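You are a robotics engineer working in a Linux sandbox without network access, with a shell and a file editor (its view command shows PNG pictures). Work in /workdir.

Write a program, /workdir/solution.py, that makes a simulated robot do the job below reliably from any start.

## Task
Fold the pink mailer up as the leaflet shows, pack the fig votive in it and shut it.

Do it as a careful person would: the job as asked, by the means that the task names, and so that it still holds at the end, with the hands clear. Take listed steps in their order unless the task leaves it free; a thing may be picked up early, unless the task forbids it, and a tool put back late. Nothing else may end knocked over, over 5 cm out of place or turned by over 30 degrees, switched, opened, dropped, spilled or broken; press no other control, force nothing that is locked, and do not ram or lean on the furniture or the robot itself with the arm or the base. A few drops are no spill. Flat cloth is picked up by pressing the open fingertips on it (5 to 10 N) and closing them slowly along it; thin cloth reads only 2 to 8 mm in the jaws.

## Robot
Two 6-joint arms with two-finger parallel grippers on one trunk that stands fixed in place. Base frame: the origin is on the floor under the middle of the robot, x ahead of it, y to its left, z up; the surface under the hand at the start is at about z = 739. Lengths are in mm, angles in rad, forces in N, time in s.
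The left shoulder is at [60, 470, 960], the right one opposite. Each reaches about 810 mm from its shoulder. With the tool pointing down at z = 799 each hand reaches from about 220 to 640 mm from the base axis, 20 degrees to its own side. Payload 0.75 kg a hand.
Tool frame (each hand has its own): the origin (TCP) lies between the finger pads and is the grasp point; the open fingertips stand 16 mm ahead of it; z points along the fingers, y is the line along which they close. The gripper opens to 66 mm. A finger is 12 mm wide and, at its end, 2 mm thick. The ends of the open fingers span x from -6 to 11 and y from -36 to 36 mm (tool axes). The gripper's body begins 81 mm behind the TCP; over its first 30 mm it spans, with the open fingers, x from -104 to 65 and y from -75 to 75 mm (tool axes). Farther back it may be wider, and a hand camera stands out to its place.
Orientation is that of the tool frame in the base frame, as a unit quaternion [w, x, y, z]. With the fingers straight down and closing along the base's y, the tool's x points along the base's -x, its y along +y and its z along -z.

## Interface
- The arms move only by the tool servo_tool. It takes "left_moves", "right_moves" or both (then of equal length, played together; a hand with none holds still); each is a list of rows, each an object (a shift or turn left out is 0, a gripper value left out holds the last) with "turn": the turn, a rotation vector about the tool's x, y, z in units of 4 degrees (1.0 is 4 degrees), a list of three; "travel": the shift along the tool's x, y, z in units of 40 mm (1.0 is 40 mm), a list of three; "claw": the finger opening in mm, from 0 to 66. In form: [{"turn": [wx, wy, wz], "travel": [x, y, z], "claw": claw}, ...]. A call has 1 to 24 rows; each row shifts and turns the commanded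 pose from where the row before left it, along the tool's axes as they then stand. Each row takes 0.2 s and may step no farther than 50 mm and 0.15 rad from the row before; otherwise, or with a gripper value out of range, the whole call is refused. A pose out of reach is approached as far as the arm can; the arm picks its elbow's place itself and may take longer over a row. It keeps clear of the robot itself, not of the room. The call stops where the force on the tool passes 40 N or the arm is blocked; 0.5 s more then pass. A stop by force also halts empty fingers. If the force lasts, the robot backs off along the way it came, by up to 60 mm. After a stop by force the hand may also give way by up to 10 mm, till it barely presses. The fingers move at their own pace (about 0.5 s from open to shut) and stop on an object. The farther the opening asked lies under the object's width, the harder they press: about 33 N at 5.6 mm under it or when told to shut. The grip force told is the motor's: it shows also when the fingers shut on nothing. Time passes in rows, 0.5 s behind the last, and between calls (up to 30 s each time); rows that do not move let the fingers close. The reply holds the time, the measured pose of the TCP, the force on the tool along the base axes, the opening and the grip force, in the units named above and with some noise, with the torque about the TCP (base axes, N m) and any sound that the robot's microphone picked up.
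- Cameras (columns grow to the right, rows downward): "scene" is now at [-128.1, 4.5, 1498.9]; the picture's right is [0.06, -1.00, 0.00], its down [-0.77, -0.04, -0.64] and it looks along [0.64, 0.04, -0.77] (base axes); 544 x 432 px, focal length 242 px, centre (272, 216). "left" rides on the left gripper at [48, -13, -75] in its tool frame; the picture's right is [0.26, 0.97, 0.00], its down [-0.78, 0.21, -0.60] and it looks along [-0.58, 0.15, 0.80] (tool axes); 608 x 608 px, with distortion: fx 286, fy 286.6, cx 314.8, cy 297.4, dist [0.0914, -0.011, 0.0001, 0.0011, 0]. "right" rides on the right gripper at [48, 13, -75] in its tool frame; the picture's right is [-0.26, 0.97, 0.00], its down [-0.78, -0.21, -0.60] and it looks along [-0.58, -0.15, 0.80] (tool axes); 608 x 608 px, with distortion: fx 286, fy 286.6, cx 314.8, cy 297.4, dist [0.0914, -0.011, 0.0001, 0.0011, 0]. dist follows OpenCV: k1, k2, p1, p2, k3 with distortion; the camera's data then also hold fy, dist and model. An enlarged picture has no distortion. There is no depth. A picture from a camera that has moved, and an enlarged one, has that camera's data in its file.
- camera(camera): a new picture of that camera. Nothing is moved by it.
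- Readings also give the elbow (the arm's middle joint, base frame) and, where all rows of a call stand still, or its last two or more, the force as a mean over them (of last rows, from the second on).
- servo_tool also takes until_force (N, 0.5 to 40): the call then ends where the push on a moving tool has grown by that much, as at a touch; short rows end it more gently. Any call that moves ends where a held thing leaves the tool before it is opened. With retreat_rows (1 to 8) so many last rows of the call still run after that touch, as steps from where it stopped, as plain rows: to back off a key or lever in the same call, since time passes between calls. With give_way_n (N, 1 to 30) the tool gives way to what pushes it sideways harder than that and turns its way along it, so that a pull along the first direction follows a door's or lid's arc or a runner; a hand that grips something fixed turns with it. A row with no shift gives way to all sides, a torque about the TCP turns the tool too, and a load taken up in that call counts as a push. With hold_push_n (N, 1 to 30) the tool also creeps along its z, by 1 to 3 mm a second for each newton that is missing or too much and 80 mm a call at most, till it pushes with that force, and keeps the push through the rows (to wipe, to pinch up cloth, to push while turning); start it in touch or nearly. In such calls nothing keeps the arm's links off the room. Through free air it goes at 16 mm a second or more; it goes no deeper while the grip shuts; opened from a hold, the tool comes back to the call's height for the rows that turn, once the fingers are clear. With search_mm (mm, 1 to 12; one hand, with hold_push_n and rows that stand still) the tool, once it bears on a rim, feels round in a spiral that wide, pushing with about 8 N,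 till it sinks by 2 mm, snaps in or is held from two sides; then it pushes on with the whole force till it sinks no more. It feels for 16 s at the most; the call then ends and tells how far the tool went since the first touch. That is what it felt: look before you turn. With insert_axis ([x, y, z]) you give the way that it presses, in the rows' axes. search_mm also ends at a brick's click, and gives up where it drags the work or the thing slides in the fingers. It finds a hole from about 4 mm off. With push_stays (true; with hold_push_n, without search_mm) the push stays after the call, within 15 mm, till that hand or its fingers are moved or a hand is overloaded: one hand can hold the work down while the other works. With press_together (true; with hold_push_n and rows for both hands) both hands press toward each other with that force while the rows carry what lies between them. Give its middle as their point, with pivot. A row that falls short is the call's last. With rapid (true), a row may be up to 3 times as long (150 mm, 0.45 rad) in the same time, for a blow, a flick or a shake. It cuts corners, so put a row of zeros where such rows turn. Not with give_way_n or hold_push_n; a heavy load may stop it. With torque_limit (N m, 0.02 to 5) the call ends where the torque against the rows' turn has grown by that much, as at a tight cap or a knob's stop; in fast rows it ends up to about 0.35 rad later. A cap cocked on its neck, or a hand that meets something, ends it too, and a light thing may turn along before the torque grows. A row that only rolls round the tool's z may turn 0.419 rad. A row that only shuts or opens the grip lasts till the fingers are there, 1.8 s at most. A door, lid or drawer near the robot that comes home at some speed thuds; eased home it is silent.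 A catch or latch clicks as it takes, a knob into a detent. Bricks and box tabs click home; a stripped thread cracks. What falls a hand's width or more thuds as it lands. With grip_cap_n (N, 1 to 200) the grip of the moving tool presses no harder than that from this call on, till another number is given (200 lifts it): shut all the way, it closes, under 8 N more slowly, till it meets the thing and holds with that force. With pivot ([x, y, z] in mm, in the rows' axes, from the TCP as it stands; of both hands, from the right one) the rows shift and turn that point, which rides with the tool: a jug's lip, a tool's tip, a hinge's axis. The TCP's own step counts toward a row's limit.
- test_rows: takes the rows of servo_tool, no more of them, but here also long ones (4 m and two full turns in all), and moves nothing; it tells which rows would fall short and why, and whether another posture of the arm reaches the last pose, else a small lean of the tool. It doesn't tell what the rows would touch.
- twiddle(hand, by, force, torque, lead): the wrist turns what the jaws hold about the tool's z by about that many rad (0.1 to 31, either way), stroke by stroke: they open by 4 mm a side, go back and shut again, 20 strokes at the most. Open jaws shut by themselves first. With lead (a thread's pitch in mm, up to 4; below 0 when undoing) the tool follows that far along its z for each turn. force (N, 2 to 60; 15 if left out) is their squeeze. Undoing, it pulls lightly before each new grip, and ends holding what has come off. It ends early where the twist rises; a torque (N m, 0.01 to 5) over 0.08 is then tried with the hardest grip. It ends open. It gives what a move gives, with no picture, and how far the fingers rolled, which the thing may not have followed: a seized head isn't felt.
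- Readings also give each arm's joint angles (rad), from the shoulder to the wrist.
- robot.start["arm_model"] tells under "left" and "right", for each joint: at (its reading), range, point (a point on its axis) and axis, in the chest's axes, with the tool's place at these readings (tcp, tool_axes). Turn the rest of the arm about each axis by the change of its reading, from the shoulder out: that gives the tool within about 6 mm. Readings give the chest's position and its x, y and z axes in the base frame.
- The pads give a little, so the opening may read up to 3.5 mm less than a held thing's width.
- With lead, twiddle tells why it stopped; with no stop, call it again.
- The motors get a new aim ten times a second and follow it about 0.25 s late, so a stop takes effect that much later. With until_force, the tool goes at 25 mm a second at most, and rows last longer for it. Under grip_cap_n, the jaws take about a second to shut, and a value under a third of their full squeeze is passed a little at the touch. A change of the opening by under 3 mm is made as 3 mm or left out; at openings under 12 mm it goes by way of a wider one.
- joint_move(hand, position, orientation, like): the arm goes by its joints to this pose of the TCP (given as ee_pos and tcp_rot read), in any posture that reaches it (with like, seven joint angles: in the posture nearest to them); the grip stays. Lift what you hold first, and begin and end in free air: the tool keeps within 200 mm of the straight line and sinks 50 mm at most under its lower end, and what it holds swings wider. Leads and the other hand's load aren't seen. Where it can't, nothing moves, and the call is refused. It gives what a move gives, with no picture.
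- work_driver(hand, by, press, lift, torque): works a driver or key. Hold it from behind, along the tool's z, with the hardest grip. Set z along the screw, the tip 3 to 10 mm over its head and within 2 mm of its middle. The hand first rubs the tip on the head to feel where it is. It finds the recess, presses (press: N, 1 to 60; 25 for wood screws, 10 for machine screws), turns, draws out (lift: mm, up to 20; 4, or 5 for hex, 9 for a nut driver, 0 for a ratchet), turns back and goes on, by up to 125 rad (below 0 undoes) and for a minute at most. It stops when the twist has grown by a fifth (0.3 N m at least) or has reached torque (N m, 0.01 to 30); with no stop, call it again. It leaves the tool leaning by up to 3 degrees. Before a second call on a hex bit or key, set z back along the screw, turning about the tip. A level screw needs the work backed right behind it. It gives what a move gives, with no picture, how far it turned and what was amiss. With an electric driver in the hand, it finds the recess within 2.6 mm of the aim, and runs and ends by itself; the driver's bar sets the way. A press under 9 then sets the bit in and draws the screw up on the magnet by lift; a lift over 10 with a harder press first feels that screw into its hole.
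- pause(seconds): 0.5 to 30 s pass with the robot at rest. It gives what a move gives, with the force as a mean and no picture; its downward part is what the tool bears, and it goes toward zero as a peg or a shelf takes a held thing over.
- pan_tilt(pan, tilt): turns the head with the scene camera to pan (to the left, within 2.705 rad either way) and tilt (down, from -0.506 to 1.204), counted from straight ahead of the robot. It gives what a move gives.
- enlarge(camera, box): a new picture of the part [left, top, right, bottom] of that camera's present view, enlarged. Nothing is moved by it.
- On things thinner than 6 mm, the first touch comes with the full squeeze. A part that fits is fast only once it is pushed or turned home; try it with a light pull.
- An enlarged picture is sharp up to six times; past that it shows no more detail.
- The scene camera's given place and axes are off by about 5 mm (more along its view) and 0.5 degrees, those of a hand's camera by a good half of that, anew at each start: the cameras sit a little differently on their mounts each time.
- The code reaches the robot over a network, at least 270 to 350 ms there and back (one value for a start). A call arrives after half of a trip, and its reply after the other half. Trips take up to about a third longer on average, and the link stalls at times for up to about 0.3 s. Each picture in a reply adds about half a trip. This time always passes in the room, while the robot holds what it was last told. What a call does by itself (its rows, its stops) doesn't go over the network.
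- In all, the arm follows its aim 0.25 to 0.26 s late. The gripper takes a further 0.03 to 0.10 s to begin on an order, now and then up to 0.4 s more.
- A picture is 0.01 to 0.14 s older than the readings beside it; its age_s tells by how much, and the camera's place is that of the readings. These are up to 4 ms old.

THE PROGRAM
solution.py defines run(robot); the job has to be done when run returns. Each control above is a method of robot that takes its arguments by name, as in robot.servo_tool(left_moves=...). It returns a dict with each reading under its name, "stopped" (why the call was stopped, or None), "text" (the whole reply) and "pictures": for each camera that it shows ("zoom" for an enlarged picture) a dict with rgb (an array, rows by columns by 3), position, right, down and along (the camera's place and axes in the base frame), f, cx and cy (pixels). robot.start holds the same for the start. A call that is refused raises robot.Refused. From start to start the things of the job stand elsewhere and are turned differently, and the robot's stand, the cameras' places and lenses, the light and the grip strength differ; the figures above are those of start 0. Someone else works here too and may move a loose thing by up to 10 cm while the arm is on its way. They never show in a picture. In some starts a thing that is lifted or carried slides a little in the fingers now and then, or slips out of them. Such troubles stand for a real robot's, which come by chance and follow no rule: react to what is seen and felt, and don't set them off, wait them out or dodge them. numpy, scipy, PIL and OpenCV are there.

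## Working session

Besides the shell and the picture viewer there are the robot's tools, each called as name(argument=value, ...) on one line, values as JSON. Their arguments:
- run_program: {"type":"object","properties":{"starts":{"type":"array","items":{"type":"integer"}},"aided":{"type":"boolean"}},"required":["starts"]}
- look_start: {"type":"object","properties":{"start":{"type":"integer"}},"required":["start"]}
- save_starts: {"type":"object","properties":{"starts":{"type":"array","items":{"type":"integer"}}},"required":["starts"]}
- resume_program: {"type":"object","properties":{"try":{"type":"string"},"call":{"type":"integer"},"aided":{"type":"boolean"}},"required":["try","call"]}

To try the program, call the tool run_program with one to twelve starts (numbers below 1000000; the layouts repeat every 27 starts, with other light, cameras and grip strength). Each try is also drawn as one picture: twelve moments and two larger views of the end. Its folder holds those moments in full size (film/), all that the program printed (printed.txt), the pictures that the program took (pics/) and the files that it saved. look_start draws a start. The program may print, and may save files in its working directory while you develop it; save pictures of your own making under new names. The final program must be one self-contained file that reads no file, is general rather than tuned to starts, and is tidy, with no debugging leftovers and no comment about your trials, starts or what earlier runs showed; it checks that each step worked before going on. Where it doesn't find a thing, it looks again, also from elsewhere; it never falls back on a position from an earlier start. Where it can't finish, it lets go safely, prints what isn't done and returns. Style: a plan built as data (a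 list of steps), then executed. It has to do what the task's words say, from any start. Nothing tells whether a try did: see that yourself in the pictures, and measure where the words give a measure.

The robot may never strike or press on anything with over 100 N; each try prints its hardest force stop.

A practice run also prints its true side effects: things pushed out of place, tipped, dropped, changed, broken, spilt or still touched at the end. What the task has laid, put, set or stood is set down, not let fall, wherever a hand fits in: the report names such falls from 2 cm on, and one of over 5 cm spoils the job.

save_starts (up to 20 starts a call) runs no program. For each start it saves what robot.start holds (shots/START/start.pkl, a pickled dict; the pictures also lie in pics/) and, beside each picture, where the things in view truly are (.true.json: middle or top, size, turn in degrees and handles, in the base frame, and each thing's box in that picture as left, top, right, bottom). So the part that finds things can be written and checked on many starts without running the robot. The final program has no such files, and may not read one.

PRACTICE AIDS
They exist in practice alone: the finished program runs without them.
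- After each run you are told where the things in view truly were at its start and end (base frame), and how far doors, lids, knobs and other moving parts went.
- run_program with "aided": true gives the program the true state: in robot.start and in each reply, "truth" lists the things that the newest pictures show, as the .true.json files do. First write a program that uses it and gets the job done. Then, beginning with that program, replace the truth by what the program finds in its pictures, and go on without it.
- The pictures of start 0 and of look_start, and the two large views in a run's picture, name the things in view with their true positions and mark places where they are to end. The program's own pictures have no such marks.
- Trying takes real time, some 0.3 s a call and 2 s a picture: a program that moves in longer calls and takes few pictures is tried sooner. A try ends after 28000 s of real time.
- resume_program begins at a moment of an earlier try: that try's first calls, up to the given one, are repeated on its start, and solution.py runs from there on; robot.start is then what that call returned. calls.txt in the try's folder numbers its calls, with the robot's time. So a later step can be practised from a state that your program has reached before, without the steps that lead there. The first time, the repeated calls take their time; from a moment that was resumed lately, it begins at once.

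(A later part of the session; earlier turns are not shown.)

```bash
cd /workdir; cat src/b_arm.py; cat dev/build.py
```

```text
# ---------------------------------------------------------------- the arms

JOINTS = [0, 1, 3, 4, 5, 6]
STIFFNESS = np.array([43, 265, 227, 78, 37, 10.4])      # N m/rad
TIP = pose([3.7, 0, 16])                                # between the fingertips, in the tool's frame
STIR = np.array([1, 1, 1, 2, 2, 3]) * 1e-3              # the least step that is asked of a joint
# The robot keeps these balls round the hand (middle and radius) away from the trunk's upper front edge (x, z).
HULL = np.array([[0, 35, 10, 66], [0, -35, 10, 66], [6, 39, -41, 83], [6, -39, -41, 83], [9, -34, -93, 103]])
TRUNK_EDGE = np.array([121, 801])
# Where the tip is to be, the opening, and the force (at a point in the tip's frame) and couple that it is to exert.
Aim = namedtuple('Aim', 'pose claw force point couple', defaults=(None, NONE, NONE, NONE))


def tool_pose(reply, hand):
    w, x, y, z = reply[f'{hand}_tcp_rot']
    return pose(reply[f'{hand}_ee_pos'], Rotation.from_quat([x, y, z, w]).as_matrix())


def camera_pose(picture):
    axes = np.column_stack([picture[axis] for axis in ('right', 'down', 'along')])
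    return pose(picture['position'], spun(spin_of(axes)))


class Linkage:
    """The kinematics of one arm, from the robot's own arm model."""

    def __init__(self, start, hand):
        model = start['arm_model'][hand]
        chest = pose(start['chest position'], spun(spin_of(np.transpose(start['chest axes']))))
        self.at, self.range = np.array(model['at'])[JOINTS], np.array(model['range'])[JOINTS]
        self.axes = np.array([unit(chest[:3, :3] @ axis) for axis in np.array(model['axis'])[JOINTS]])
        self.points = moved(chest, np.array(model['point'])[JOINTS])
        self.tool = chest @ pose(model['tcp'], spun(spin_of(np.transpose(model['tool_axes']))))

    def chain(self, q):
        """The tool's pose, and each joint's axis and a point on it."""
        R, shift, axes, points = np.eye(3), NONE, [], []
        for angle, axis, point in zip(q - self.at, self.axes, self.points):
            axes.append(R @ axis)
            points.append(R @ point + shift)
            R = R @ spun(axis * angle)
            shift = points[-1] - R @ point
        return pose(shift, R) @ self.tool, np.array(axes), np.array(points)

    def forward(self, q):
        return self.chain(q)[0]

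    def inverse(self, T, q):
        """The joint angles near q that reach T, and what is left of the error."""
        for _ in range(40):
            tool, axes, points = self.chain(q)
            error = np.r_[T[:3, 3] - tool[:3, 3], 200 * spin_of(T[:3, :3] @ tool[:3, :3].T)]
            if norm(error) < 0.02:
                break
            J = np.hstack([np.cross(axes, tool[:3, 3] - points), 200 * axes]).T
            step = np.linalg.solve(J.T @ J + 25 * np.eye(6), J.T @ error)
            q = np.clip(q + step * min(1, 0.4 / abs(step).max()), *self.range.T)
        return q, norm(error)

    def weight(self, q):
        """The torque of gravity on each joint, from rough masses of the links."""
        tool, axes, points = self.chain(q)
        middles = np.vstack([(points[1:5] + points[2:6]) / 2, moved(tool, [-20, 0, -100])])
        loads = np.outer([0.8, 0.8, 0.4, 0.12, 0.6], -0.00981 * Z)
        return np.array([np.cross(middles - points[j], loads)[max(j - 1, 0):].sum(0) @ axes[j] for j in range(6)])


class Arm:
    """One arm: where its tip truly is, and the command that brings its soft, rubbing joints to an aim."""

    def __init__(self, start, hand):
        self.hand, self.links = hand, Linkage(start, hand)
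        self.offsets, self.stand = np.zeros(6), np.eye(4)
        self.mount = self.told_mount = inv(tool_pose(start, hand)) @ camera_pose(start['pictures'][hand])
        self.read(start)
        self.command = tool_pose(start, hand)
        self.slacken()
        self.first_weight = self.links.weight(self.q)
        # Each joint rests off its command by a constant, a share of its load and a lag behind its last motion.
        self.lag = np.array([[0, 0, 2.5], [0, 3, 21], [0, 0, 8], [0, 0, 3.5], [0, 0, 4], [0, 0, 4]]) * 1e-3
        doubt = np.array([[3, 0, 1], [8, 1, 3], [8, 1, 3], [5, 0, 1.5], [5, 3, 1.5], [5, 0, 1.5]]) * 1e-3
        self.lag_doubt = np.array([np.diag(row ** 2) for row in doubt])

    def slacken(self):
        """Aims at where the arm is."""
        self.wanted, self.asked, self.heading = self.q.copy(), self.q.copy(), np.zeros(6)
        self.aim = Aim(self.tip(), float(np.clip(self.gap, 0, 66)))

    def read(self, reply):
        """Takes the readings; the tool's pose is finer than the joint angles, so it refines them."""
        q = np.array(reply[f'{self.hand}_joint angles'])[JOINTS]
        tool, axes, points = self.links.chain(q)
        told = tool_pose(reply, self.hand)
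        J = np.hstack([np.cross(axes, tool[:3, 3] - points) / 0.2, axes / 0.0012]).T
        error = np.r_[(told - tool)[:3, 3] / 0.2, spin_of(told[:3, :3] @ tool[:3, :3].T) / 0.0012]
        self.q = q + np.linalg.solve(J.T @ J + np.eye(6) / 0.001 ** 2, J.T @ error)
        self.force = np.array(reply[f'{self.hand}_wrist_force'])
        self.gap, self.grip = reply[f'{self.hand}_finger_gap'], reply[f'{self.hand}_grasp_force']

    def tip(self, q=None):
        return self.stand @ self.links.forward((self.q if q is None else q) + self.offsets) @ TIP

    def camera(self, q=None):
        return self.tip(q) @ inv(TIP) @ self.mount

    def joints_for(self, T, near):
        q, error = self.links.inverse(inv(self.stand) @ T @ inv(TIP), near + self.offsets)
        return q - self.offsets if error < 1.5 else None

    def trunk_gap(self, q):
        balls = moved(self.links.forward(q), HULL[:, :3] * [1, -SIGN[self.hand], 1])
        return (np.hypot(*np.maximum(balls[:, ::2] - TRUNK_EDGE, 0).T) - HULL[:, 3]).min()

    def route(self, poses):
        """The best posture for following the poses: its margin to what hinders the arm, and its first joint angles."""
        best = -np.inf, None
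        for pitch, roll in [(1.2, 0), (1.2, -2), (1.2, 2), (-0.9, 0), (-0.9, -2), (-0.9, 2)]:
            qs = [np.array([0.8, 0.4, 1.4, 0, pitch, roll])]
            for T in poses:
                qs.append(self.joints_for(T, qs[-1]))
                if qs[-1] is None:
                    break
            else:
                qs = np.array(qs[1:])
                room = np.minimum(qs - self.links.range[:, 0], self.links.range[:, 1] - qs) * [1, 2.5, 1, 1, 1, 1]
                margin = min(room.min(), abs(qs[:, 4]).min(), min(map(self.trunk_gap, qs)) / 50, 0.55)
                margin -= 0.02 * (abs(np.diff(qs, axis=0)).sum() + norm(qs[0] - self.q)) + 0.1 * max(abs(qs[:, 3]).max() - 1.6, 0)
                best = max(best, (margin, qs[0]), key=lambda entry: entry[0])
        return best

    def lag_terms(self, q, heading):
        return np.column_stack([np.ones(6), self.links.weight(q) - self.first_weight, -heading])

    def lead(self, q, heading):
        return q - (self.lag_terms(q, heading) * self.lag).sum(1)

    def learn(self, before):
        """Refines the lag of the joints that have just moved in free air."""
        terms = self.lag_terms(self.q, self.heading)
        self.lag_doubt[:, 0, 0] += 0.0007 ** 2
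        for j in np.flatnonzero(((self.q - before) * self.heading > 0.002) & (abs(self.q - self.wanted) < 0.03)):
            doubt, h = self.lag_doubt[j], terms[j]
            gain = doubt @ h / (h @ doubt @ h + 0.003 ** 2)
            self.lag[j] += gain * (self.q[j] - self.asked[j] - h @ self.lag[j])
            self.lag_doubt[j] = doubt - np.outer(gain, h @ doubt)

    def give(self, q, aim):
        """How far the joints give under the aim's load; a rising shoulder is not let to take a firm push away."""
        tool, axes, points = self.links.chain(q + self.offsets)
        levers = np.cross(axes, moved(tool @ TIP, aim.point) - points) / 1000
        give = (levers @ aim.force + axes @ aim.couple) / STIFFNESS
        if aim.force[2] < -10 and give[1] * self.heading[1] < 0:
            give[1] -= 0.8 * self.lag[1, 2] * self.heading[1]
        return give

    def order(self, aim, q=None):
        """The command (pose and opening) for an aim."""
        q = self.joints_for(aim.pose, self.wanted) if q is None else q
        if q is None:
            raise Failed(f'the {self.hand} hand cannot reach its work')
        stirs = abs(q - self.wanted) > STIR
        self.heading[stirs], self.wanted[stirs] = np.sign(q - self.wanted)[stirs], q[stirs]
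        self.asked[stirs] = self.lead(q, self.heading)[stirs]
        self.aim = aim
        return self.links.forward(self.asked + self.give(q, aim)), aim.claw

    def nudge(self):
        """Changes the command so as to make up for what the joints have fallen short."""
        short = self.wanted - self.q
        off = abs(short) > 1.5 * STIR
        onward = off & (np.sign(short) == self.heading)
        self.asked[onward] += 1.1 * short[onward]
        self.asked[off & ~onward] = self.lead(self.wanted, np.sign(short))[off & ~onward]
        self.heading[off] = np.sign(short[off])
        return self.order(self.aim, self.wanted.copy())

    def row(self, goal, claw):
        distance, angle = apart(self.command, goal)
        goal = between(self.command, goal, min(1, 49 / max(distance, 1e-9), 0.147 / max(angle, 1e-9)))
        step, self.command = inv(self.command) @ goal, goal
        return {'travel': (step[:3, 3] / 40).tolist(), 'turn': (np.degrees(spin_of(step[:3, :3])) / 4).tolist(),
                'claw': float(claw)}


class Rig:
    """Both arms, moved together."""

    def __init__(self, robot):
        self.robot = robot
        self.arms = {hand: Arm(robot.start, hand) for hand in SIGN}
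        self.clicks = 0

    def take(self, reply):
        for arm in self.arms.values():
            arm.read(reply)
        self.clicks += str(reply.get('heard')).count('click')
        return reply

    def wait(self, seconds):
        for part in np.diff(span(0, seconds, 30)):
            self.take(self.robot.pause(seconds=float(part)))

    def send(self, orders, **options):
        """Plays a list of commands for each hand. A card that shifts in the jaws stops a call, but not the move."""
        stops = 0
        while any(orders.values()):
            rows = {f'{hand}_moves': [self.arms[hand].row(*order) for order in orders[hand][:24]] for hand in orders}
            reply = self.take(self.robot.servo_tool(**rows, **options))
            done = 24
            short = [float(mm) + 100 * float(rad) for mm, rad in re.findall(r'by ([\d.]+) mm and ([\d.]+) rad', reply['text'])]
            if reply['stopped'] or 'out of reach' in reply['text'] and max(short, default=np.inf) > 8:
                stops += 1
                for hand in orders:
                    self.arms[hand].command = tool_pose(reply, hand)
                if stops > 4 or 'left the tool' not in (reply['stopped'] or ''):
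                    raise Failed(reply['stopped'] or 'a hand fell short of its aim')
                done = int(re.search(r'row (\d+)', reply['stopped'])[1]) - 1
            orders = {hand: rest[done:] for hand, rest in orders.items()}

    def move(self, ways, step=20, bend=6, rest=1, **options):
        """Takes each hand through its aims, in rows of at most `step` mm and `bend` degrees."""
        orders = {hand: [] for hand in ways}
        for aims in zip(*ways.values()):
            legs, rows = [], 1
            for hand, new in zip(ways, aims):
                old = self.arms[hand].aim
                distance, angle = apart(old.pose, new.pose)
                rows = max(rows, distance / step, np.degrees(angle) / bend, norm(new.force - old.force) / 3)
                legs.append((hand, old, new._replace(claw=old.claw) if new.claw is None else new))
            for part in span(0, 1, 1 / rows)[1:]:
                for hand, old, new in legs:
                    rest_of_aim = [a + (b - a) * part for a, b in zip(old[1:], new[1:])]
                    orders[hand].append(self.arms[hand].order(Aim(between(old.pose, new.pose, part), *rest_of_aim)))
        self.send({hand: rows + rows[-1:] * rest for hand, rows in orders.items()}, **options)

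    def glide(self, hand, aims, within=None, **pace):
        """Moves a hand in free air; with `within`, it is then brought that near its aim."""
        arm = self.arms[hand]
        before = arm.q.copy()
        self.move({hand: aims}, **pace)
        arm.learn(before)
        for _ in range(3 if within else 0):
            if not within < apart(arm.aim.pose, arm.tip())[0] < 12:
                break
            before = arm.q.copy()
            self.send({hand: [arm.nudge()] * 2})
            arm.learn(before)

    def swing(self, hand, aim, then=()):
        """Takes a hand by its joints to an aim, in a posture from which it can go on through the aims `then`.

        Tells whether the robot found a way there."""
        arm = self.arms[hand]
        q = arm.route([aim.pose] + [later.pose for later in then])[1]
        if q is None:
            return False
        if aim.claw is not None and abs(aim.claw - arm.aim.claw) > 1:
            arm.aim = arm.aim._replace(claw=aim.claw)
            self.send({hand: [(arm.command, aim.claw)]})
        before, kept = arm.q.copy(), copy.deepcopy(vars(arm))
        arm.command, _ = arm.order(aim._replace(claw=arm.aim.claw), q)
        x, y, z, w = Rotation.from_matrix(arm.command[:3, :3]).as_quat().tolist()
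        try:
            reply = self.take(self.robot.joint_move(hand=hand, position=arm.command[:3, 3].tolist(),
                                                    orientation=[w, x, y, z], like=np.insert(q, 2, 0).tolist()))
        except self.robot.Refused:
            vars(arm).update(kept)
            return False
        if reply['stopped']:
            arm.command = tool_pose(reply, hand)
            raise Failed(reply['stopped'])
        arm.learn(before)
        return True
# build.py first last [try]  -> solution.py with the harness; with a try: resumes from its saved state
import sys,glob,pickle,zlib,base64,py_compile,os
def source(extra=''):
    return '\n\n'.join(open(f).read() for f in sorted(glob.glob('/workdir/src/*.py')))+extra
def build(first=0,last=99,tr=None,truth=True,extra=''):
    state=None;E=os.environ.get
    if tr:
        d=glob.glob('/workdir/runs/%s'%(tr if '_' in tr else tr+'_*'))[0];st=pickle.load(open(d+'/states.pkl','rb'))
        k=int(E('AT',first));state=base64.b64encode(zlib.compress(pickle.dumps(st[k]))).decode();print('resume',os.path.basename(d),'call',st[k][0])
    return source()+'\nQUIET=%s'%E('QUIET','0')+'\nFIRST,LAST,VERBOSE,SNAP,TRIES,WATCH=%d,%d,%s,%s,%s,%r\nSTATE=%r\n'%(first,last,E('V','0'),E('SNAP','1'),E('TRIES','3'),[w for w in E('W','').split(',') if w],state)+open('/workdir/dev/harness.py').read()+extra
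if __name__=='__main__':
    a=sys.argv[1:];x=os.environ.get('X')
    open('/workdir/solution.py','w').write(build(int(a[0]),int(a[1]),a[2] if a[2:] else None,True,'\n'+open('/workdir/dev/'+x).read() if x else ''))
    py_compile.compile('/workdir/solution.py',doraise=True)
```

```bash
cd /workdir; cat src/d_job.py src/p_plan.py
```

```text
# ---------------------------------------------------------------- the job

TABLE = 741                                             # roughly; the pictures settle it
PARKED = hand_at([340, -380, 1020], [0.1, 0.1, -1], [-0.5, -0.8, 0])
RESTING = [8, 8, 0.1, 0.05, 0.05, 3]                    # how far off the pose of a mailer on the table may be
# A way to hold the mailer while it is worked on: how the hand takes hold, which hand, and how it lets go.
Hold = namedtuple('Hold', 'take hand leave')


class Moved(Failed):
    """A thing is no longer where the hand was sent to."""


class Hand:
    """One hand, told in a frame of the work and as if for its right side."""

    def __init__(self, job, name, frame, side=None):
        self.job, self.rig, self.name, self.arm = job, job.rig, name, job.rig.arms[name]
        self.side = SIGN[side or name]
        self.frame = frame @ np.diag([self.side, 1, 1, 1])
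        self.mirror = np.diag([1, self.side, 1, 1])

    def placed(self, aims):
        R = self.frame[:3, :3]
        return [Aim(self.frame @ aim.pose @ self.mirror, aim.claw, R @ aim.force, self.mirror[:3, :3] @ aim.point,
                    self.side * R @ aim.couple) for aim in aims]

    def tip(self):
        return inv(self.frame) @ self.arm.tip() @ self.mirror

    def aimed(self):
        return inv(self.frame) @ self.arm.aim.pose @ self.mirror

    def move(self, *aims, **pace):
        self.rig.move({self.name: self.placed(aims)}, **pace)

    def glide(self, *aims, **pace):
        self.rig.glide(self.name, self.placed(aims), **pace)

    def swing(self, aim, *then):
        return self.rig.swing(self.name, *self.placed([aim]), self.placed(then))

    def jaws(self, claw, rows=3, **options):
        self.rig.send({self.name: [self.arm.order(self.arm.aim._replace(claw=claw))] * rows}, **options)

    def pinch(self, layers=1, **options):
        self.jaws(0, **{'grip_cap_n': 200, **options})
        self.confirm_pinch(layers)

    def confirm_pinch(self, layers=1):
        if self.arm.gap > layers * CARD + 2:
            self.jaws(0, rows=5)
        if not 0.8 < self.arm.gap < layers * CARD + 2:
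            raise Failed(f'the {self.name} hand does not hold the card')

    def margin(self, poses):
        return self.arm.route([self.frame @ T @ self.mirror for T in poses])[0]

    def easiest(self, choices, poses_of):
        """The choice whose poses the arm follows with the most margin."""
        return max(choices, key=lambda choice: self.margin(poses_of(choice)))

    def approach(self, T, claw, back, then=()):
        """Brings the hand to `back` mm short of a pose, in a posture from which it can go on through `then`."""
        if not any(self.swing(Aim(backed(T, back + more), claw), Aim(T), *map(Aim, then)) for more in (0, 40, 90)):
            raise Failed(f'the {self.name} hand finds no way to its work')

    def reach(self, T, claw, back=80, then=(), within=1.5):
        """Brings the hand to a pose at the mailer, the last part along its fingers, once the mailer is seen to be still there."""
        self.approach(T, claw, back, then)
        self.glide(Aim(backed(T, min(back, 30))))
        if not self.job.hold:
            self.job.confirm_place()
        self.glide(Aim(T), step=12, within=within)

    def leave(self, back=80):
        self.glide(Aim(backed(self.aimed(), back)))

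    def release(self):
        self.move(Aim(self.aimed(), 26), rest=2)
        self.leave(70)


def backed(T, distance):
    return T @ pose(-distance * Z)


def together(*ways, **pace):
    """Moves two hands at once; each way is a hand and its aims."""
    ways[0][0].rig.move({hand.name: hand.placed(aims) for hand, aims in ways}, **pace)


def crease_moment(degrees, length=170):
    """The moment (N m) that it takes to bend a fresh crease of this length so far."""
    return np.sign(degrees) * 0.12 * np.radians(min(1.4 * abs(degrees), 0.42 * abs(degrees) + 22)) * length / 170


def level(box, z):
    return pose([*box[:2, 3], z], spun(Z * np.arctan2(box[1, 0], box[0, 0])))


class Job:
    """What is known of the work: the mailer's frame and the angles of its creases, and which hand holds it how."""

    def __init__(self, robot):
        self.rig = Rig(robot)
        self.box = self.first_place = self.work_place = None
        self.angles, self.fixed = dict.fromkeys(PANELS, 0.0), set()
        self.hold, self.grip = None, None
        self.overview, self.correction = None, np.eye(4)

    def hand(self, name, side=None):
        return Hand(self, name, self.box, side)

    def place(self, panel, **changed):
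        return folded({**self.angles, **{name.replace('_', ' '): angle for name, angle in changed.items()}})[panel]

    def outlines(self):
        """Points along the edges of all panels as they stand."""
        return np.vstack([moved(T, SLABS[name].points[::7]) for name, T in folded(self.angles).items()])

    def place_ahead(self, x, yaw, axis, offset, lowest=0):
        """A place for the mailer at this x and yaw that lies by `offset` along an axis of the blank from where that lay."""
        y = min(range(lowest, 120), key=lambda y: abs(moved(inv(self.first_place), [x, y, 0]) @ axis - offset))
        return pose([x, y, self.box[2, 3]], spun(Z * np.radians(yaw)))

    def park(self, name):
        mirror = np.diag([1, SIGN[name], 1, 1])
        arm, T = self.rig.arms[name], mirror @ PARKED @ mirror
        if apart(arm.tip(), T)[0] > 40 and not any(self.rig.swing(name, Aim(pose(up * Z) @ T)) for up in (0, 50)):
            raise Failed(f'the {name} hand finds no way aside')

    def take_hold(self, hold):
        """Has the mailer held as told, or not at all."""
        if hold != self.hold:
            hold.take(self, hold.hand) if hold else self.let_go()
            self.hold = hold

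    def let_go(self):
        if self.hold:
            hold, self.hold = self.hold, None
            hold.leave(self.hand(hold.hand))
            self.park(hold.hand)
            self.look()

    def withdraw(self, name):
        """Opens a hand where it has got to, draws it away along its fingers and parks it."""
        hand = Hand(self, name, np.eye(4), 'right')
        hand.arm.slacken()
        if hand.tip()[2, 3] < TABLE + 240:
            hand.jaws(min(max(hand.arm.gap + 12, 26), 66), grip_cap_n=200)
            lifted = pose(5 * Z) @ hand.aimed()
            hand.glide(Aim(lifted), Aim(backed(lifted, 70)), step=10)
        self.park(name)

    def back_off(self):
        """Takes both hands off the work, the one that holds it last."""
        hold, self.hold = self.hold, None
        for name in sorted(SIGN, key=lambda name: bool(hold) and name == hold.hand):
            if hold and name == hold.hand:
                self.rig.arms[name].slacken()
                hold.leave(self.hand(name))
                self.park(name)
            self.withdraw(name)

    def turn_head(self, pan, tilt):
        self.rig.take(self.rig.robot.pan_tilt(pan=pan, tilt=tilt))
        self.overview = View(self.rig.robot.camera(camera='scene')['pictures']['scene'], self.correction)

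    def close_up(self, points, margin):
        """An enlarged picture from the head that shows the points with so many mm round them."""
        pixels, size = self.overview.pixels(points), np.array(self.overview.pink.shape[1::-1])
        margin *= self.overview.focal[0] / norm(np.mean(points, axis=0) - self.overview.camera[:3, 3])
        half = size * np.clip(((np.ptp(pixels, axis=0) / 2 + margin) / size).max(), 1 / 12, 1 / 2)
        middle = np.clip((pixels.min(0) + pixels.max(0)) / 2, half, size - half)
        box = np.round([*middle - half, *middle + half]).astype(int).tolist()
        return View(self.rig.robot.enlarge(camera='scene', box=box)['pictures']['zoom'], self.correction)

    def hand_view(self, name):
        self.rig.wait(0.5)
        view = View(self.rig.robot.camera(camera=name)['pictures'][name])
        view.camera = self.rig.arms[name].camera()
        return view

    def side_view(self, box):
        """A picture from the right hand, from behind the box's side."""
        hand = Hand(self, 'right', box)
        vantages = [pose(60 * Z) @ turn(Z, bearing) @ turn(V, 60) @ hand_at(150 * Z, -Z, -U) for bearing in (35, 25, 15, 0)]
        hand.approach(max(vantages, key=lambda T: hand.margin([T]) > 0.1), 66, 0)
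        view = self.hand_view('right')
        self.park('right')
        return view

    def measure(self, box, changed, view=None):
        """The mailer's pose near `box` and its angles in a new picture, or None if it does not show there."""
        view, angles = view or self.close_up(moved(box, self.outlines()), 30), dict(self.angles)
        for searching in (False, True):
            box = search_place(view, box, angles, 30, 10) if searching else box
            box = fit_mailer(view, box, angles, RESTING, self.slack(angles), (12, 8, 5))[0]
            for panel in changed:
                angles[panel] = search_crease(view, box, angles, panel)
            box, angles = fit_mailer(view, box, angles, RESTING, self.slack(angles), (6, 4, 3, 2))
            count, share = share_seen(view, box, angles)
            say(self, f'seen {count} {share:.2f}', seen=(box, angles))
            if count > 100 and share > 0.72:
                return level(box, self.box[2, 3]), angles

    def slack(self, angles):
        """By how many degrees each crease that is bent and free may have changed."""
        return {name: 4 for name in PANELS if abs(angles[name]) > 8 and name not in self.fixed}

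    def look(self, *changed):
        """Measures the mailer, and seeks the creases `changed` over their whole range; looks wider if it is gone.

        From the head, a lid that leans forward has the outline of a shut one, so that is looked at from the side."""
        found = self.measure(self.box, changed)
        for reach in (130, 220):
            if not found:
                view = self.close_up(moved(self.box, self.outlines()), reach)
                found = self.measure(search_place(view, self.box, self.angles, reach, 40), changed)
        if found and 'lid' in changed and found[1]['lid'] > 28:
            found = self.measure(found[0], changed, self.side_view(found[0]))
        if not found:
            raise Failed('the mailer is not to be seen as it ought to stand')
        self.box, self.angles = found

    def confirm_place(self, *changed, within=5):
        """Makes sure that the mailer is still where the hands take it to be; gives its pose and angles."""
        found = self.measure(self.box, changed)
        if not found or any(np.greater(apart(found[0], self.box), (within, within / 80))):
            raise Moved('the mailer has been moved')
        return found
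# ---------------------------------------------------------------- the plan

# A step: what it is called, its action, how the mailer is held for it, and the angles that must be seen at its end.
Step = namedtuple('Step', 'text action hold ends', defaults=(None, {}))
HEELED, EAR, SIDE = Hold(hold_to_heel, 'left', set_down), Hold(hold_ear, 'right', Hand.release), Hold(hold_side, 'left', Hand.release)
FRONT = {name: Hold(hold_front, name, Hand.release) for name in SIGN}
TUCK = {name: Hold(hold_tuck, name, leave_tuck) for name in SIGN}

PLAN = [
    Step('find the blank', find_blank),
    Step('gauge the left arm', partial(gauge_arm, name='left')),
    Step('gauge the right arm', partial(gauge_arm, name='right')),
    Step('settle the frame', settle_frame),
    Step('choose where to work', choose_work_place),
    Step('lift the front wall', lift_front_wall, ends={'front wall': (38, 100)}),
    Step('set the front wall', set_front_wall, ends={'front wall': (82, 100)}),
    Step('raise the back wall', raise_back_wall, HEELED, {'back wall': (76, 100), 'lid': (-50, -5)}),
    *[Step(f'fold the {side} {wall} ear', partial(fold_ear, side=side, wall=wall), FRONT[OTHER[side]],
           {f'{side} {wall} ear': (70, 108)}) for side in ('right', 'left') for wall in ('back', 'front')],
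    *[Step(f'raise the {side} outer wall', partial(raise_outer_wall, side=side), FRONT[OTHER[side]],
           {f'{side} outer wall': (30, 64)}) for side in ('left', 'right')],
    Step('lock the left inner wall', partial(lock_inner_wall, side='left'), EAR),
    Step('lock the right inner wall', partial(lock_inner_wall, side='right'), SIDE),
    Step('pack the fig votive', pack_votive),
    Step('crease the tuck flap', crease_tuck, TUCK['left'], {'tuck flap': (45, 80)}),
    *[Step(f'fold the {side} wing', partial(fold_wing, side=side), TUCK[OTHER[side]], {f'{side} lid wing': (72, 115)})
      for side in ('right', 'left')],
    Step('draw the lid forward', draw_lid, TUCK['right'], {'lid': (-12, 40)}),
    Step('shut the lid', shut_lid, ends={'lid': (85, 97)}),
]


def is_done(job, step):
    """Looks at the mailer and tells whether it stands as the step ought to leave it."""
    job.look(*step.ends)
    return all(low <= job.angles[panel] <= high for panel, (low, high) in step.ends.items())


def carry_out(job, step, tries=4):
    """Does a step; where that fails, takes the hands off, looks how things stand and begins the step anew."""
    for tries_left in reversed(range(tries)):
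        try:
            job.take_hold(step.hold)
            step.action(job)
            job.angles.update({panel: np.mean(limits) for panel, limits in step.ends.items()})
            if is_done(job, step):
                return
            raise Failed('the card does not stand as it should')
        except Failed as trouble:
            say(job, f'TROUBLE {trouble}', trouble=1)
            if not tries_left or job.box is None:
                raise
        job.back_off()
        if is_done(job, step) and step.ends:
            return


def run(robot):
    job = Job(robot)
    for number, step in enumerate(PLAN):
        try:
            carry_out(job, step)
        except (Failed, robot.Refused) as trouble:
            print(f'Could not {step.text}: {trouble}. Not done:', '; '.join(later.text for later in PLAN[number:]))
            with suppress(Failed, robot.Refused):
                job.back_off()
            return
    print('The mailer is folded, packed and shut.')
```

```bash
cd /workdir; cat src/c_sight.py src/d_setup.py
```

```text
# ---------------------------------------------------------------- seeing the mailer

Slab = namedtuple('Slab', 'normals levels pink points tangents')
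# Points on the visible edges: their panels, their places and directions in the flat blank, and the side that is pink.
Edges = namedtuple('Edges', 'panels points tangents sides')


def slab(name):
    """A panel as a solid: its bounding planes, which of them are printed pink, and points along its edges."""
    outline = PANELS[name].outline
    creases = [panel for other, panel in PANELS.items() if panel.parent and name in (other, panel.parent)]
    normals, levels, pink, points, tangents = [Z, -Z], [CARD, 0], [True, True], [], []
    for a, b in zip(outline, np.roll(outline, -1, axis=0)):
        along = unit(b - a)
        normals.append(np.cross(along, Z))
        levels.append(a @ normals[-1])
        pink.append(any(norm(np.cross([a - crease.point, b - crease.point], crease.axis)) < 0.1 for crease in creases))
        for distance in np.arange(2, norm(b - a) - 1.5, 4):
            points += [a + distance * along + face * CARD / 2 * Z for face in (-1, 1)]
            tangents += [along, along]
    return Slab(*map(np.array, (normals, levels, pink, points, tangents)))


SLABS = {name: slab(name) for name in PANELS}


def cast(places, eye, targets):
    """For the rays from the eye through the targets: the part of the way at which they meet the card, and if it is pink."""
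    nearest, pink = np.full(len(targets), np.inf), np.zeros(len(targets), bool)
    for name, T in places.items():
        normals = SLABS[name].normals @ T[:3, :3].T
        pace = (targets - eye) @ normals.T + 1e-9
        meets = (SLABS[name].levels + normals @ (T[:3, 3] - eye)) / pace
        entries = np.where(pace < 0, meets, 0)
        hit = entries.max(1) < np.minimum(np.where(pace > 0, meets, np.inf).min(1), nearest)
        nearest[hit], pink[hit] = entries[hit].max(1), SLABS[name].pink[entries[hit].argmax(1)]
    return nearest, pink


def adjust(misses, x, doubt, scale):
    """A step of least squares that heeds no misses far over `scale`; x is known to be near zero within `doubt`."""
    miss = misses(x)
    J = np.column_stack([(misses(x + 0.01 * change) - miss) / 0.01 for change in np.diag(doubt)])
    step = np.zeros(len(x))
    for wider in (4, 3, 2, 1.5, 1, 1, 1):
        weighted = J.T / (1 + ((miss + J @ step) / (wider * scale)) ** 2) / (2 * scale) ** 2
        step = np.linalg.solve(weighted @ J + np.eye(len(x)), -weighted @ miss - x / doubt)
    return x + step * doubt


def shifted(x):
    """The pose of a shift and a rotation vector in degrees."""
    return pose(x[:3], spun(np.radians(x[3:6])))


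class View:
    """A picture without distortion, and the pose of its camera."""

    def __init__(self, picture, correction=np.eye(4)):
        self.camera = correction @ camera_pose(picture)
        self.focal = np.array([picture['f'], picture.get('fy') or picture['f']])
        self.centre = np.array([picture['cx'], picture['cy']]) - 0.5
        rgb = np.float32(picture['rgb'])
        if picture.get('dist') is not None:
            rgb = cv2.undistort(rgb, np.vstack([np.c_[np.diag(self.focal), self.centre], Z]), np.array(picture['dist']))
        self.rgb = cv2.GaussianBlur(rgb, (0, 0), 0.7)
        red, green, blue = self.rgb.transpose(2, 0, 1)
        tint = 0.7 * red + 0.3 * blue - green
        card = (tint > 0.2 * green) & (green > 0.45 * red) & (red > 90)
        light, full = (np.percentile(green[card], 75), np.median(tint[card])) if card.sum() > 300 else (150, 55)
        self.pink = np.clip(tint / full, 0, 1.1)
        dark = np.uint8((green < 0.45 * light) & (self.pink < 0.4))
        self.hidden = np.float32(cv2.dilate(cv2.morphologyEx(dark, cv2.MORPH_OPEN, np.ones((6, 6))), np.ones((7, 7))))

    def pixels(self, points, camera=None):
        seen = moved(inv(self.camera if camera is None else camera), points)
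        return self.centre + self.focal * seen[..., :2] / np.maximum(seen[..., 2:], 1)

    def on_level(self, pixels, z):
        """The points at height z that the pixels show."""
        rays = np.insert((pixels - self.centre) / self.focal, 2, 1, axis=-1) @ self.camera[:3, :3].T
        return self.camera[:3, 3] + rays * (z - self.camera[2, 3]) / rays[..., 2:]

    def edges(self, box, angles):
        """The edges at which the picture ought to go from pink to another colour."""
        places, eye = {name: box @ T for name, T in folded(angles).items()}, self.camera[:3, 3]
        every = Edges(np.array([name for name in PANELS for _ in SLABS[name].points]),
                      *[np.vstack([SLABS[name][part] for name in PANELS]) for part in (3, 4)], None)
        points = located(every.panels, every.points, places)
        aside = np.cross(points - eye, located(every.panels, every.points + every.tangents, places) - points)
        aside *= (1.2 * norm(points - eye, axis=1) / self.focal[0] / norm(aside, axis=1))[:, None]
        free = (1 - cast(places, eye, points)[0]) * norm(points - eye, axis=1) < 1
        sides = 1 * cast(places, eye, points + aside)[1] - cast(places, eye, points - aside)[1]
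        kept = free & (sides != 0)
        toward_pink = (self.pixels(points + aside) - self.pixels(points))[kept] * sides[kept, None]
        return Edges(*[part[kept] for part in every[:3]], toward_pink / norm(toward_pink, axis=1)[:, None])

    def steps(self, pixels, sides, width=1.5):
        """How strongly the picture turns pink toward `sides` at the pixels; NaN where the robot hides them."""
        pink, plain = (sample(self.pink, pixels + way * width * sides) for way in (1, -1))
        return np.where(sample(self.hidden, pixels) < 0.5, pink - plain, np.nan)


def located(panels, points, places):
    """Where points of the flat blank's panels are."""
    result = np.empty_like(points)
    for name in set(panels):
        result[panels == name] = moved(places[name], points[panels == name])
    return result


def sample(image, pixels):
    return map_coordinates(image, [pixels[..., 1], pixels[..., 0]], order=1, cval=np.nan)


def edge_places(edges, box, angles):
    return moved(box, located(edges.panels, edges.points, folded(angles)))


def match(view, box, angles, window):
    """The edges that ought to show, the pixels within `window` at which they show best, and how strongly they do."""
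    edges = view.edges(box, angles)
    pixels, offsets = view.pixels(edge_places(edges, box, angles)), np.arange(-window, window + 0.1, 0.5)
    steps = view.steps(pixels[:, None] + offsets[:, None] * edges.sides[:, None], edges.sides[:, None])
    merit = np.nan_to_num(steps) * (1 - 0.4 * (offsets / window) ** 2)
    best, rows = merit[:, 1:-1].argmax(1) + 1, np.arange(len(pixels))
    before, peak, after = (np.nan_to_num(steps[rows, best + k]) for k in (-1, 0, 1))
    offset = offsets[best] + np.clip(0.25 * (before - after) / np.minimum(before - 2 * peak + after, -1e-6), -0.5, 0.5)
    return edges, pixels + offset[:, None] * edges.sides, np.where(np.isnan(steps[:, len(offsets) // 2]), np.nan, peak)


def found_edges(view, box, angles, window):
    edges, pixels, steps = match(view, box, angles, window)
    return Edges(*[part[steps > 0.25] for part in edges]), pixels[steps > 0.25]


def evidence(steps):
    """What edges tell for a pose: each counts for it where it shows and against it where it does not."""
    return np.nansum(np.clip(steps, 0, 0.5) - 0.2, axis=-1)


def search_place(view, box, angles, reach, twist):
    """The box's place on the table, within `reach` mm and `twist` degrees, at which most of its edges show."""
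    scale = view.focal[0] / norm(box[:3, 3] - view.camera[:3, 3])
    pace = max(reach / 14, 2 / scale)
    shifts = np.array([(x, y, 0) for x in span(-reach, reach, pace) for y in span(-reach, reach, pace)])
    blurred = copy.copy(view)
    blurred.pink, results = cv2.GaussianBlur(view.pink, (0, 0), 0.4 * pace * scale), []
    for yaw in span(-twist, twist, 0.4 * pace):
        turned = box @ turn(Z, yaw)
        edges = view.edges(turned, angles)
        edges = Edges(*[part[::len(edges.panels) // 250 + 1] for part in edges])
        pixels = view.pixels(edge_places(edges, turned, angles) + shifts[:, None])
        merits = np.nansum(np.clip(blurred.steps(pixels, edges.sides, 0.7 * pace * scale), -0.3, 0.6), axis=1)
        results.append((merits.max() / len(edges.panels), pose(shifts[merits.argmax()]) @ turned))
    return max(results, key=lambda result: result[0])[1]


def search_crease(view, box, angles, panel):
    """The angle of a crease at which the edges show best; edges that fall on one spot of the picture count once."""
    def merit(angle):
        edges, pixels, steps = match(view, box, {**angles, panel: angle}, 2.5)
        return evidence(steps[np.unique(np.round(np.c_[pixels / 6, edges.sides]), axis=0, return_index=True)[1]])

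    return max(span(91, -44, 2.5) if panel == 'lid' else span(0, 130, 2.5), key=merit)


def fit_mailer(view, box, angles, doubt, loose, windows=(8, 5, 3, 2)):
    """The pose and the angles that fit the edges best; `doubt` and `loose` tell how far off they may be."""
    def state(x):
        return box @ shifted(x), {**angles, **{name: angles[name] + change for name, change in zip(loose, x[6:])}}

    x = np.zeros(6 + len(loose))
    for window in windows:
        edges, pixels = found_edges(view, *state(x), window)
        x = adjust(lambda x: ((view.pixels(edge_places(edges, *state(x))) - pixels) * edges.sides).sum(1),
                   x, np.r_[doubt, list(loose.values())], 0.3 + window / 8)
    return state(x)


def share_seen(view, box, angles):
    """How many edge points lie in sight, and the share of them that show."""
    steps = match(view, box, angles, 2)[2]
    count = np.isfinite(steps).sum()
    return count, (steps > 0.25).sum() / max(count, 1)
# ---------------------------------------------------------------- finding the blank and gauging the arms by it

BLANK_MIDDLE = np.array([0, 57, 0])
# From where a hand's camera is shown the blank: the hand's bearing, tilt and roll.
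VANTAGES = [(0, 18, 45), (-70, 34, -45), (0, 18, -90), (0, 40, -45), (-80, 36, 45), (0, 40, 90), (0, 40, -135),
            (0, 40, 135), (-45, 18, -90), (-90, 18, 90), (-135, 18, 0)]
# How far off the joints' zeros, the arm's stand and the camera's mount may be.
ARM_DOUBT = np.array([1, 1, 1, 2, 3, 3, 12, 12, 12, 1, 1, 1, 3, 3, 3, 0.3, 0.3, 0.3])


def pink_patch(view):
    """The middle of the largest light pink patch on the table, if it is large enough to be the blank."""
    red, green, _ = view.rgb.transpose(2, 0, 1)
    count, labels, stats, middles = cv2.connectedComponentsWithStats(np.uint8((view.pink > 0.5) & (green > 0.45 * red)))
    largest = 1 + stats[1:, cv2.CC_STAT_AREA].argmax() if count > 1 else 0
    return view.on_level(middles[largest], TABLE) if largest and stats[largest, cv2.CC_STAT_AREA] > 1000 else None


def find_blank(job):
    """Finds the flat blank with the head's camera, and takes it as the measure of where that camera stands."""
    for name in SIGN:
        job.park(name)
    for pan, tilt in [(0.05, 0.9), (0.5, 0.8), (-0.5, 0.8), (0.05, 0.9)]:
        job.turn_head(pan, tilt)
        middle = pink_patch(job.overview)
        if middle is None:
            continue
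        view = job.close_up([middle], 300)
        box = max((search_place(view, pose(middle) @ turn(Z, yaw) @ pose(-BLANK_MIDDLE), job.angles, 70, 15)
                   for yaw in range(0, 360, 30)), key=lambda box: evidence(match(view, box, job.angles, 9)[2]))
        box = fit_mailer(view, box, job.angles, [20, 20, 8, 0.7, 0.7, 5], {}, (16, 8, 5, 3))[0]
        view = job.close_up(moved(box, job.outlines()), 15)
        box = fit_mailer(view, box, job.angles, [20, 20, 8, 0.7, 0.7, 5], {})[0]
        if share_seen(view, box, job.angles)[1] > 0.7:
            job.first_place = job.box = level(box, box[2, 3])
            job.correction = job.box @ inv(box) @ job.correction
            job.overview.camera = job.box @ inv(box) @ job.overview.camera
            return
    raise Failed('the flat mailer is not in sight')


def gauge_arm(job, name, enough=14):
    """Finds how the arm truly stands and bends, from what its camera sees of the blank in many postures."""
    arm, sights = job.rig.arms[name], []
    target = moved(job.box, 10 * V) - 30 * SIGN[name] * V
    hand = Hand(job, name, pose([max(target[0], 400), *target[1:]], spun(-Z * np.pi / 2)))
    x = np.zeros(len(ARM_DOUBT))

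    def believe(x):
        arm.offsets, arm.mount = np.radians(x[:6]), arm.told_mount @ shifted(x[12:])
        arm.stand = job.box @ shifted(x[6:12]) @ inv(job.box)

    def misses(x):
        believe(x)
        return np.concatenate([((view.pixels(points, arm.camera(q)) - pixels) * sides).sum(1)
                               for view, q, points, pixels, sides in sights])

    believe(x)
    arm.slacken()
    for bearing, tilt, roll in VANTAGES:
        far, near = (Aim(turn(Z, bearing) @ turn(V, tilt) @ turn(Z, roll - bearing) @ hand_at(distance * Z, -Z, -U) @ turn(V, 10), 66)
                     for distance in (185, 80))
        if len(sights) >= enough or hand.margin([far.pose, near.pose]) < 0.05 or not hand.swing(far, near):
            continue
        for aim in (near, far):
            view = job.hand_view(name)
            box = search_place(view, job.box, job.angles, 45, 8) if len(sights) < 4 else job.box
            box = fit_mailer(view, box, job.angles, [20, 20, 20, 4, 4, 4], {}, (24, 16, 10, 6, 4, 3))[0]
            count, share = share_seen(view, box, job.angles)
            if count > 60 and share > 0.7:
                edges, pixels = found_edges(view, box, job.angles, 2)
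                sights.append((view, arm.q, edge_places(edges, job.box, job.angles), pixels, edges.sides))
                for scale in (10, 3, 0.6):
                    x = adjust(misses, x, ARM_DOUBT, scale)
                believe(x)
                arm.aim = arm.aim._replace(pose=arm.tip(arm.wanted))
            hand.glide(aim)
    job.park(name)
    job.confirm_place()
    miss = np.median(abs(misses(x))) if len(sights) >= 8 else np.inf
    say(job, f'{len(sights)} {miss:.2f} {x.round(1).tolist()}')
    if miss > 0.9:
        raise Failed(f'the {name} camera did not see the blank well enough')


def settle_frame(job):
    """Shifts all that was measured so that it lies where the arms reckon it to be."""
    middle = job.box[:3, 3]
    shift = pose(middle - np.mean([moved(arm.stand, middle) for arm in job.rig.arms.values()], axis=0))
    job.box, job.first_place, job.correction = shift @ job.box, shift @ job.first_place, shift @ job.correction
    job.overview.camera = shift @ job.overview.camera
    for arm in job.rig.arms.values():
        arm.stand = shift @ arm.stand
        arm.aim = arm.aim._replace(pose=shift @ arm.aim.pose)
```

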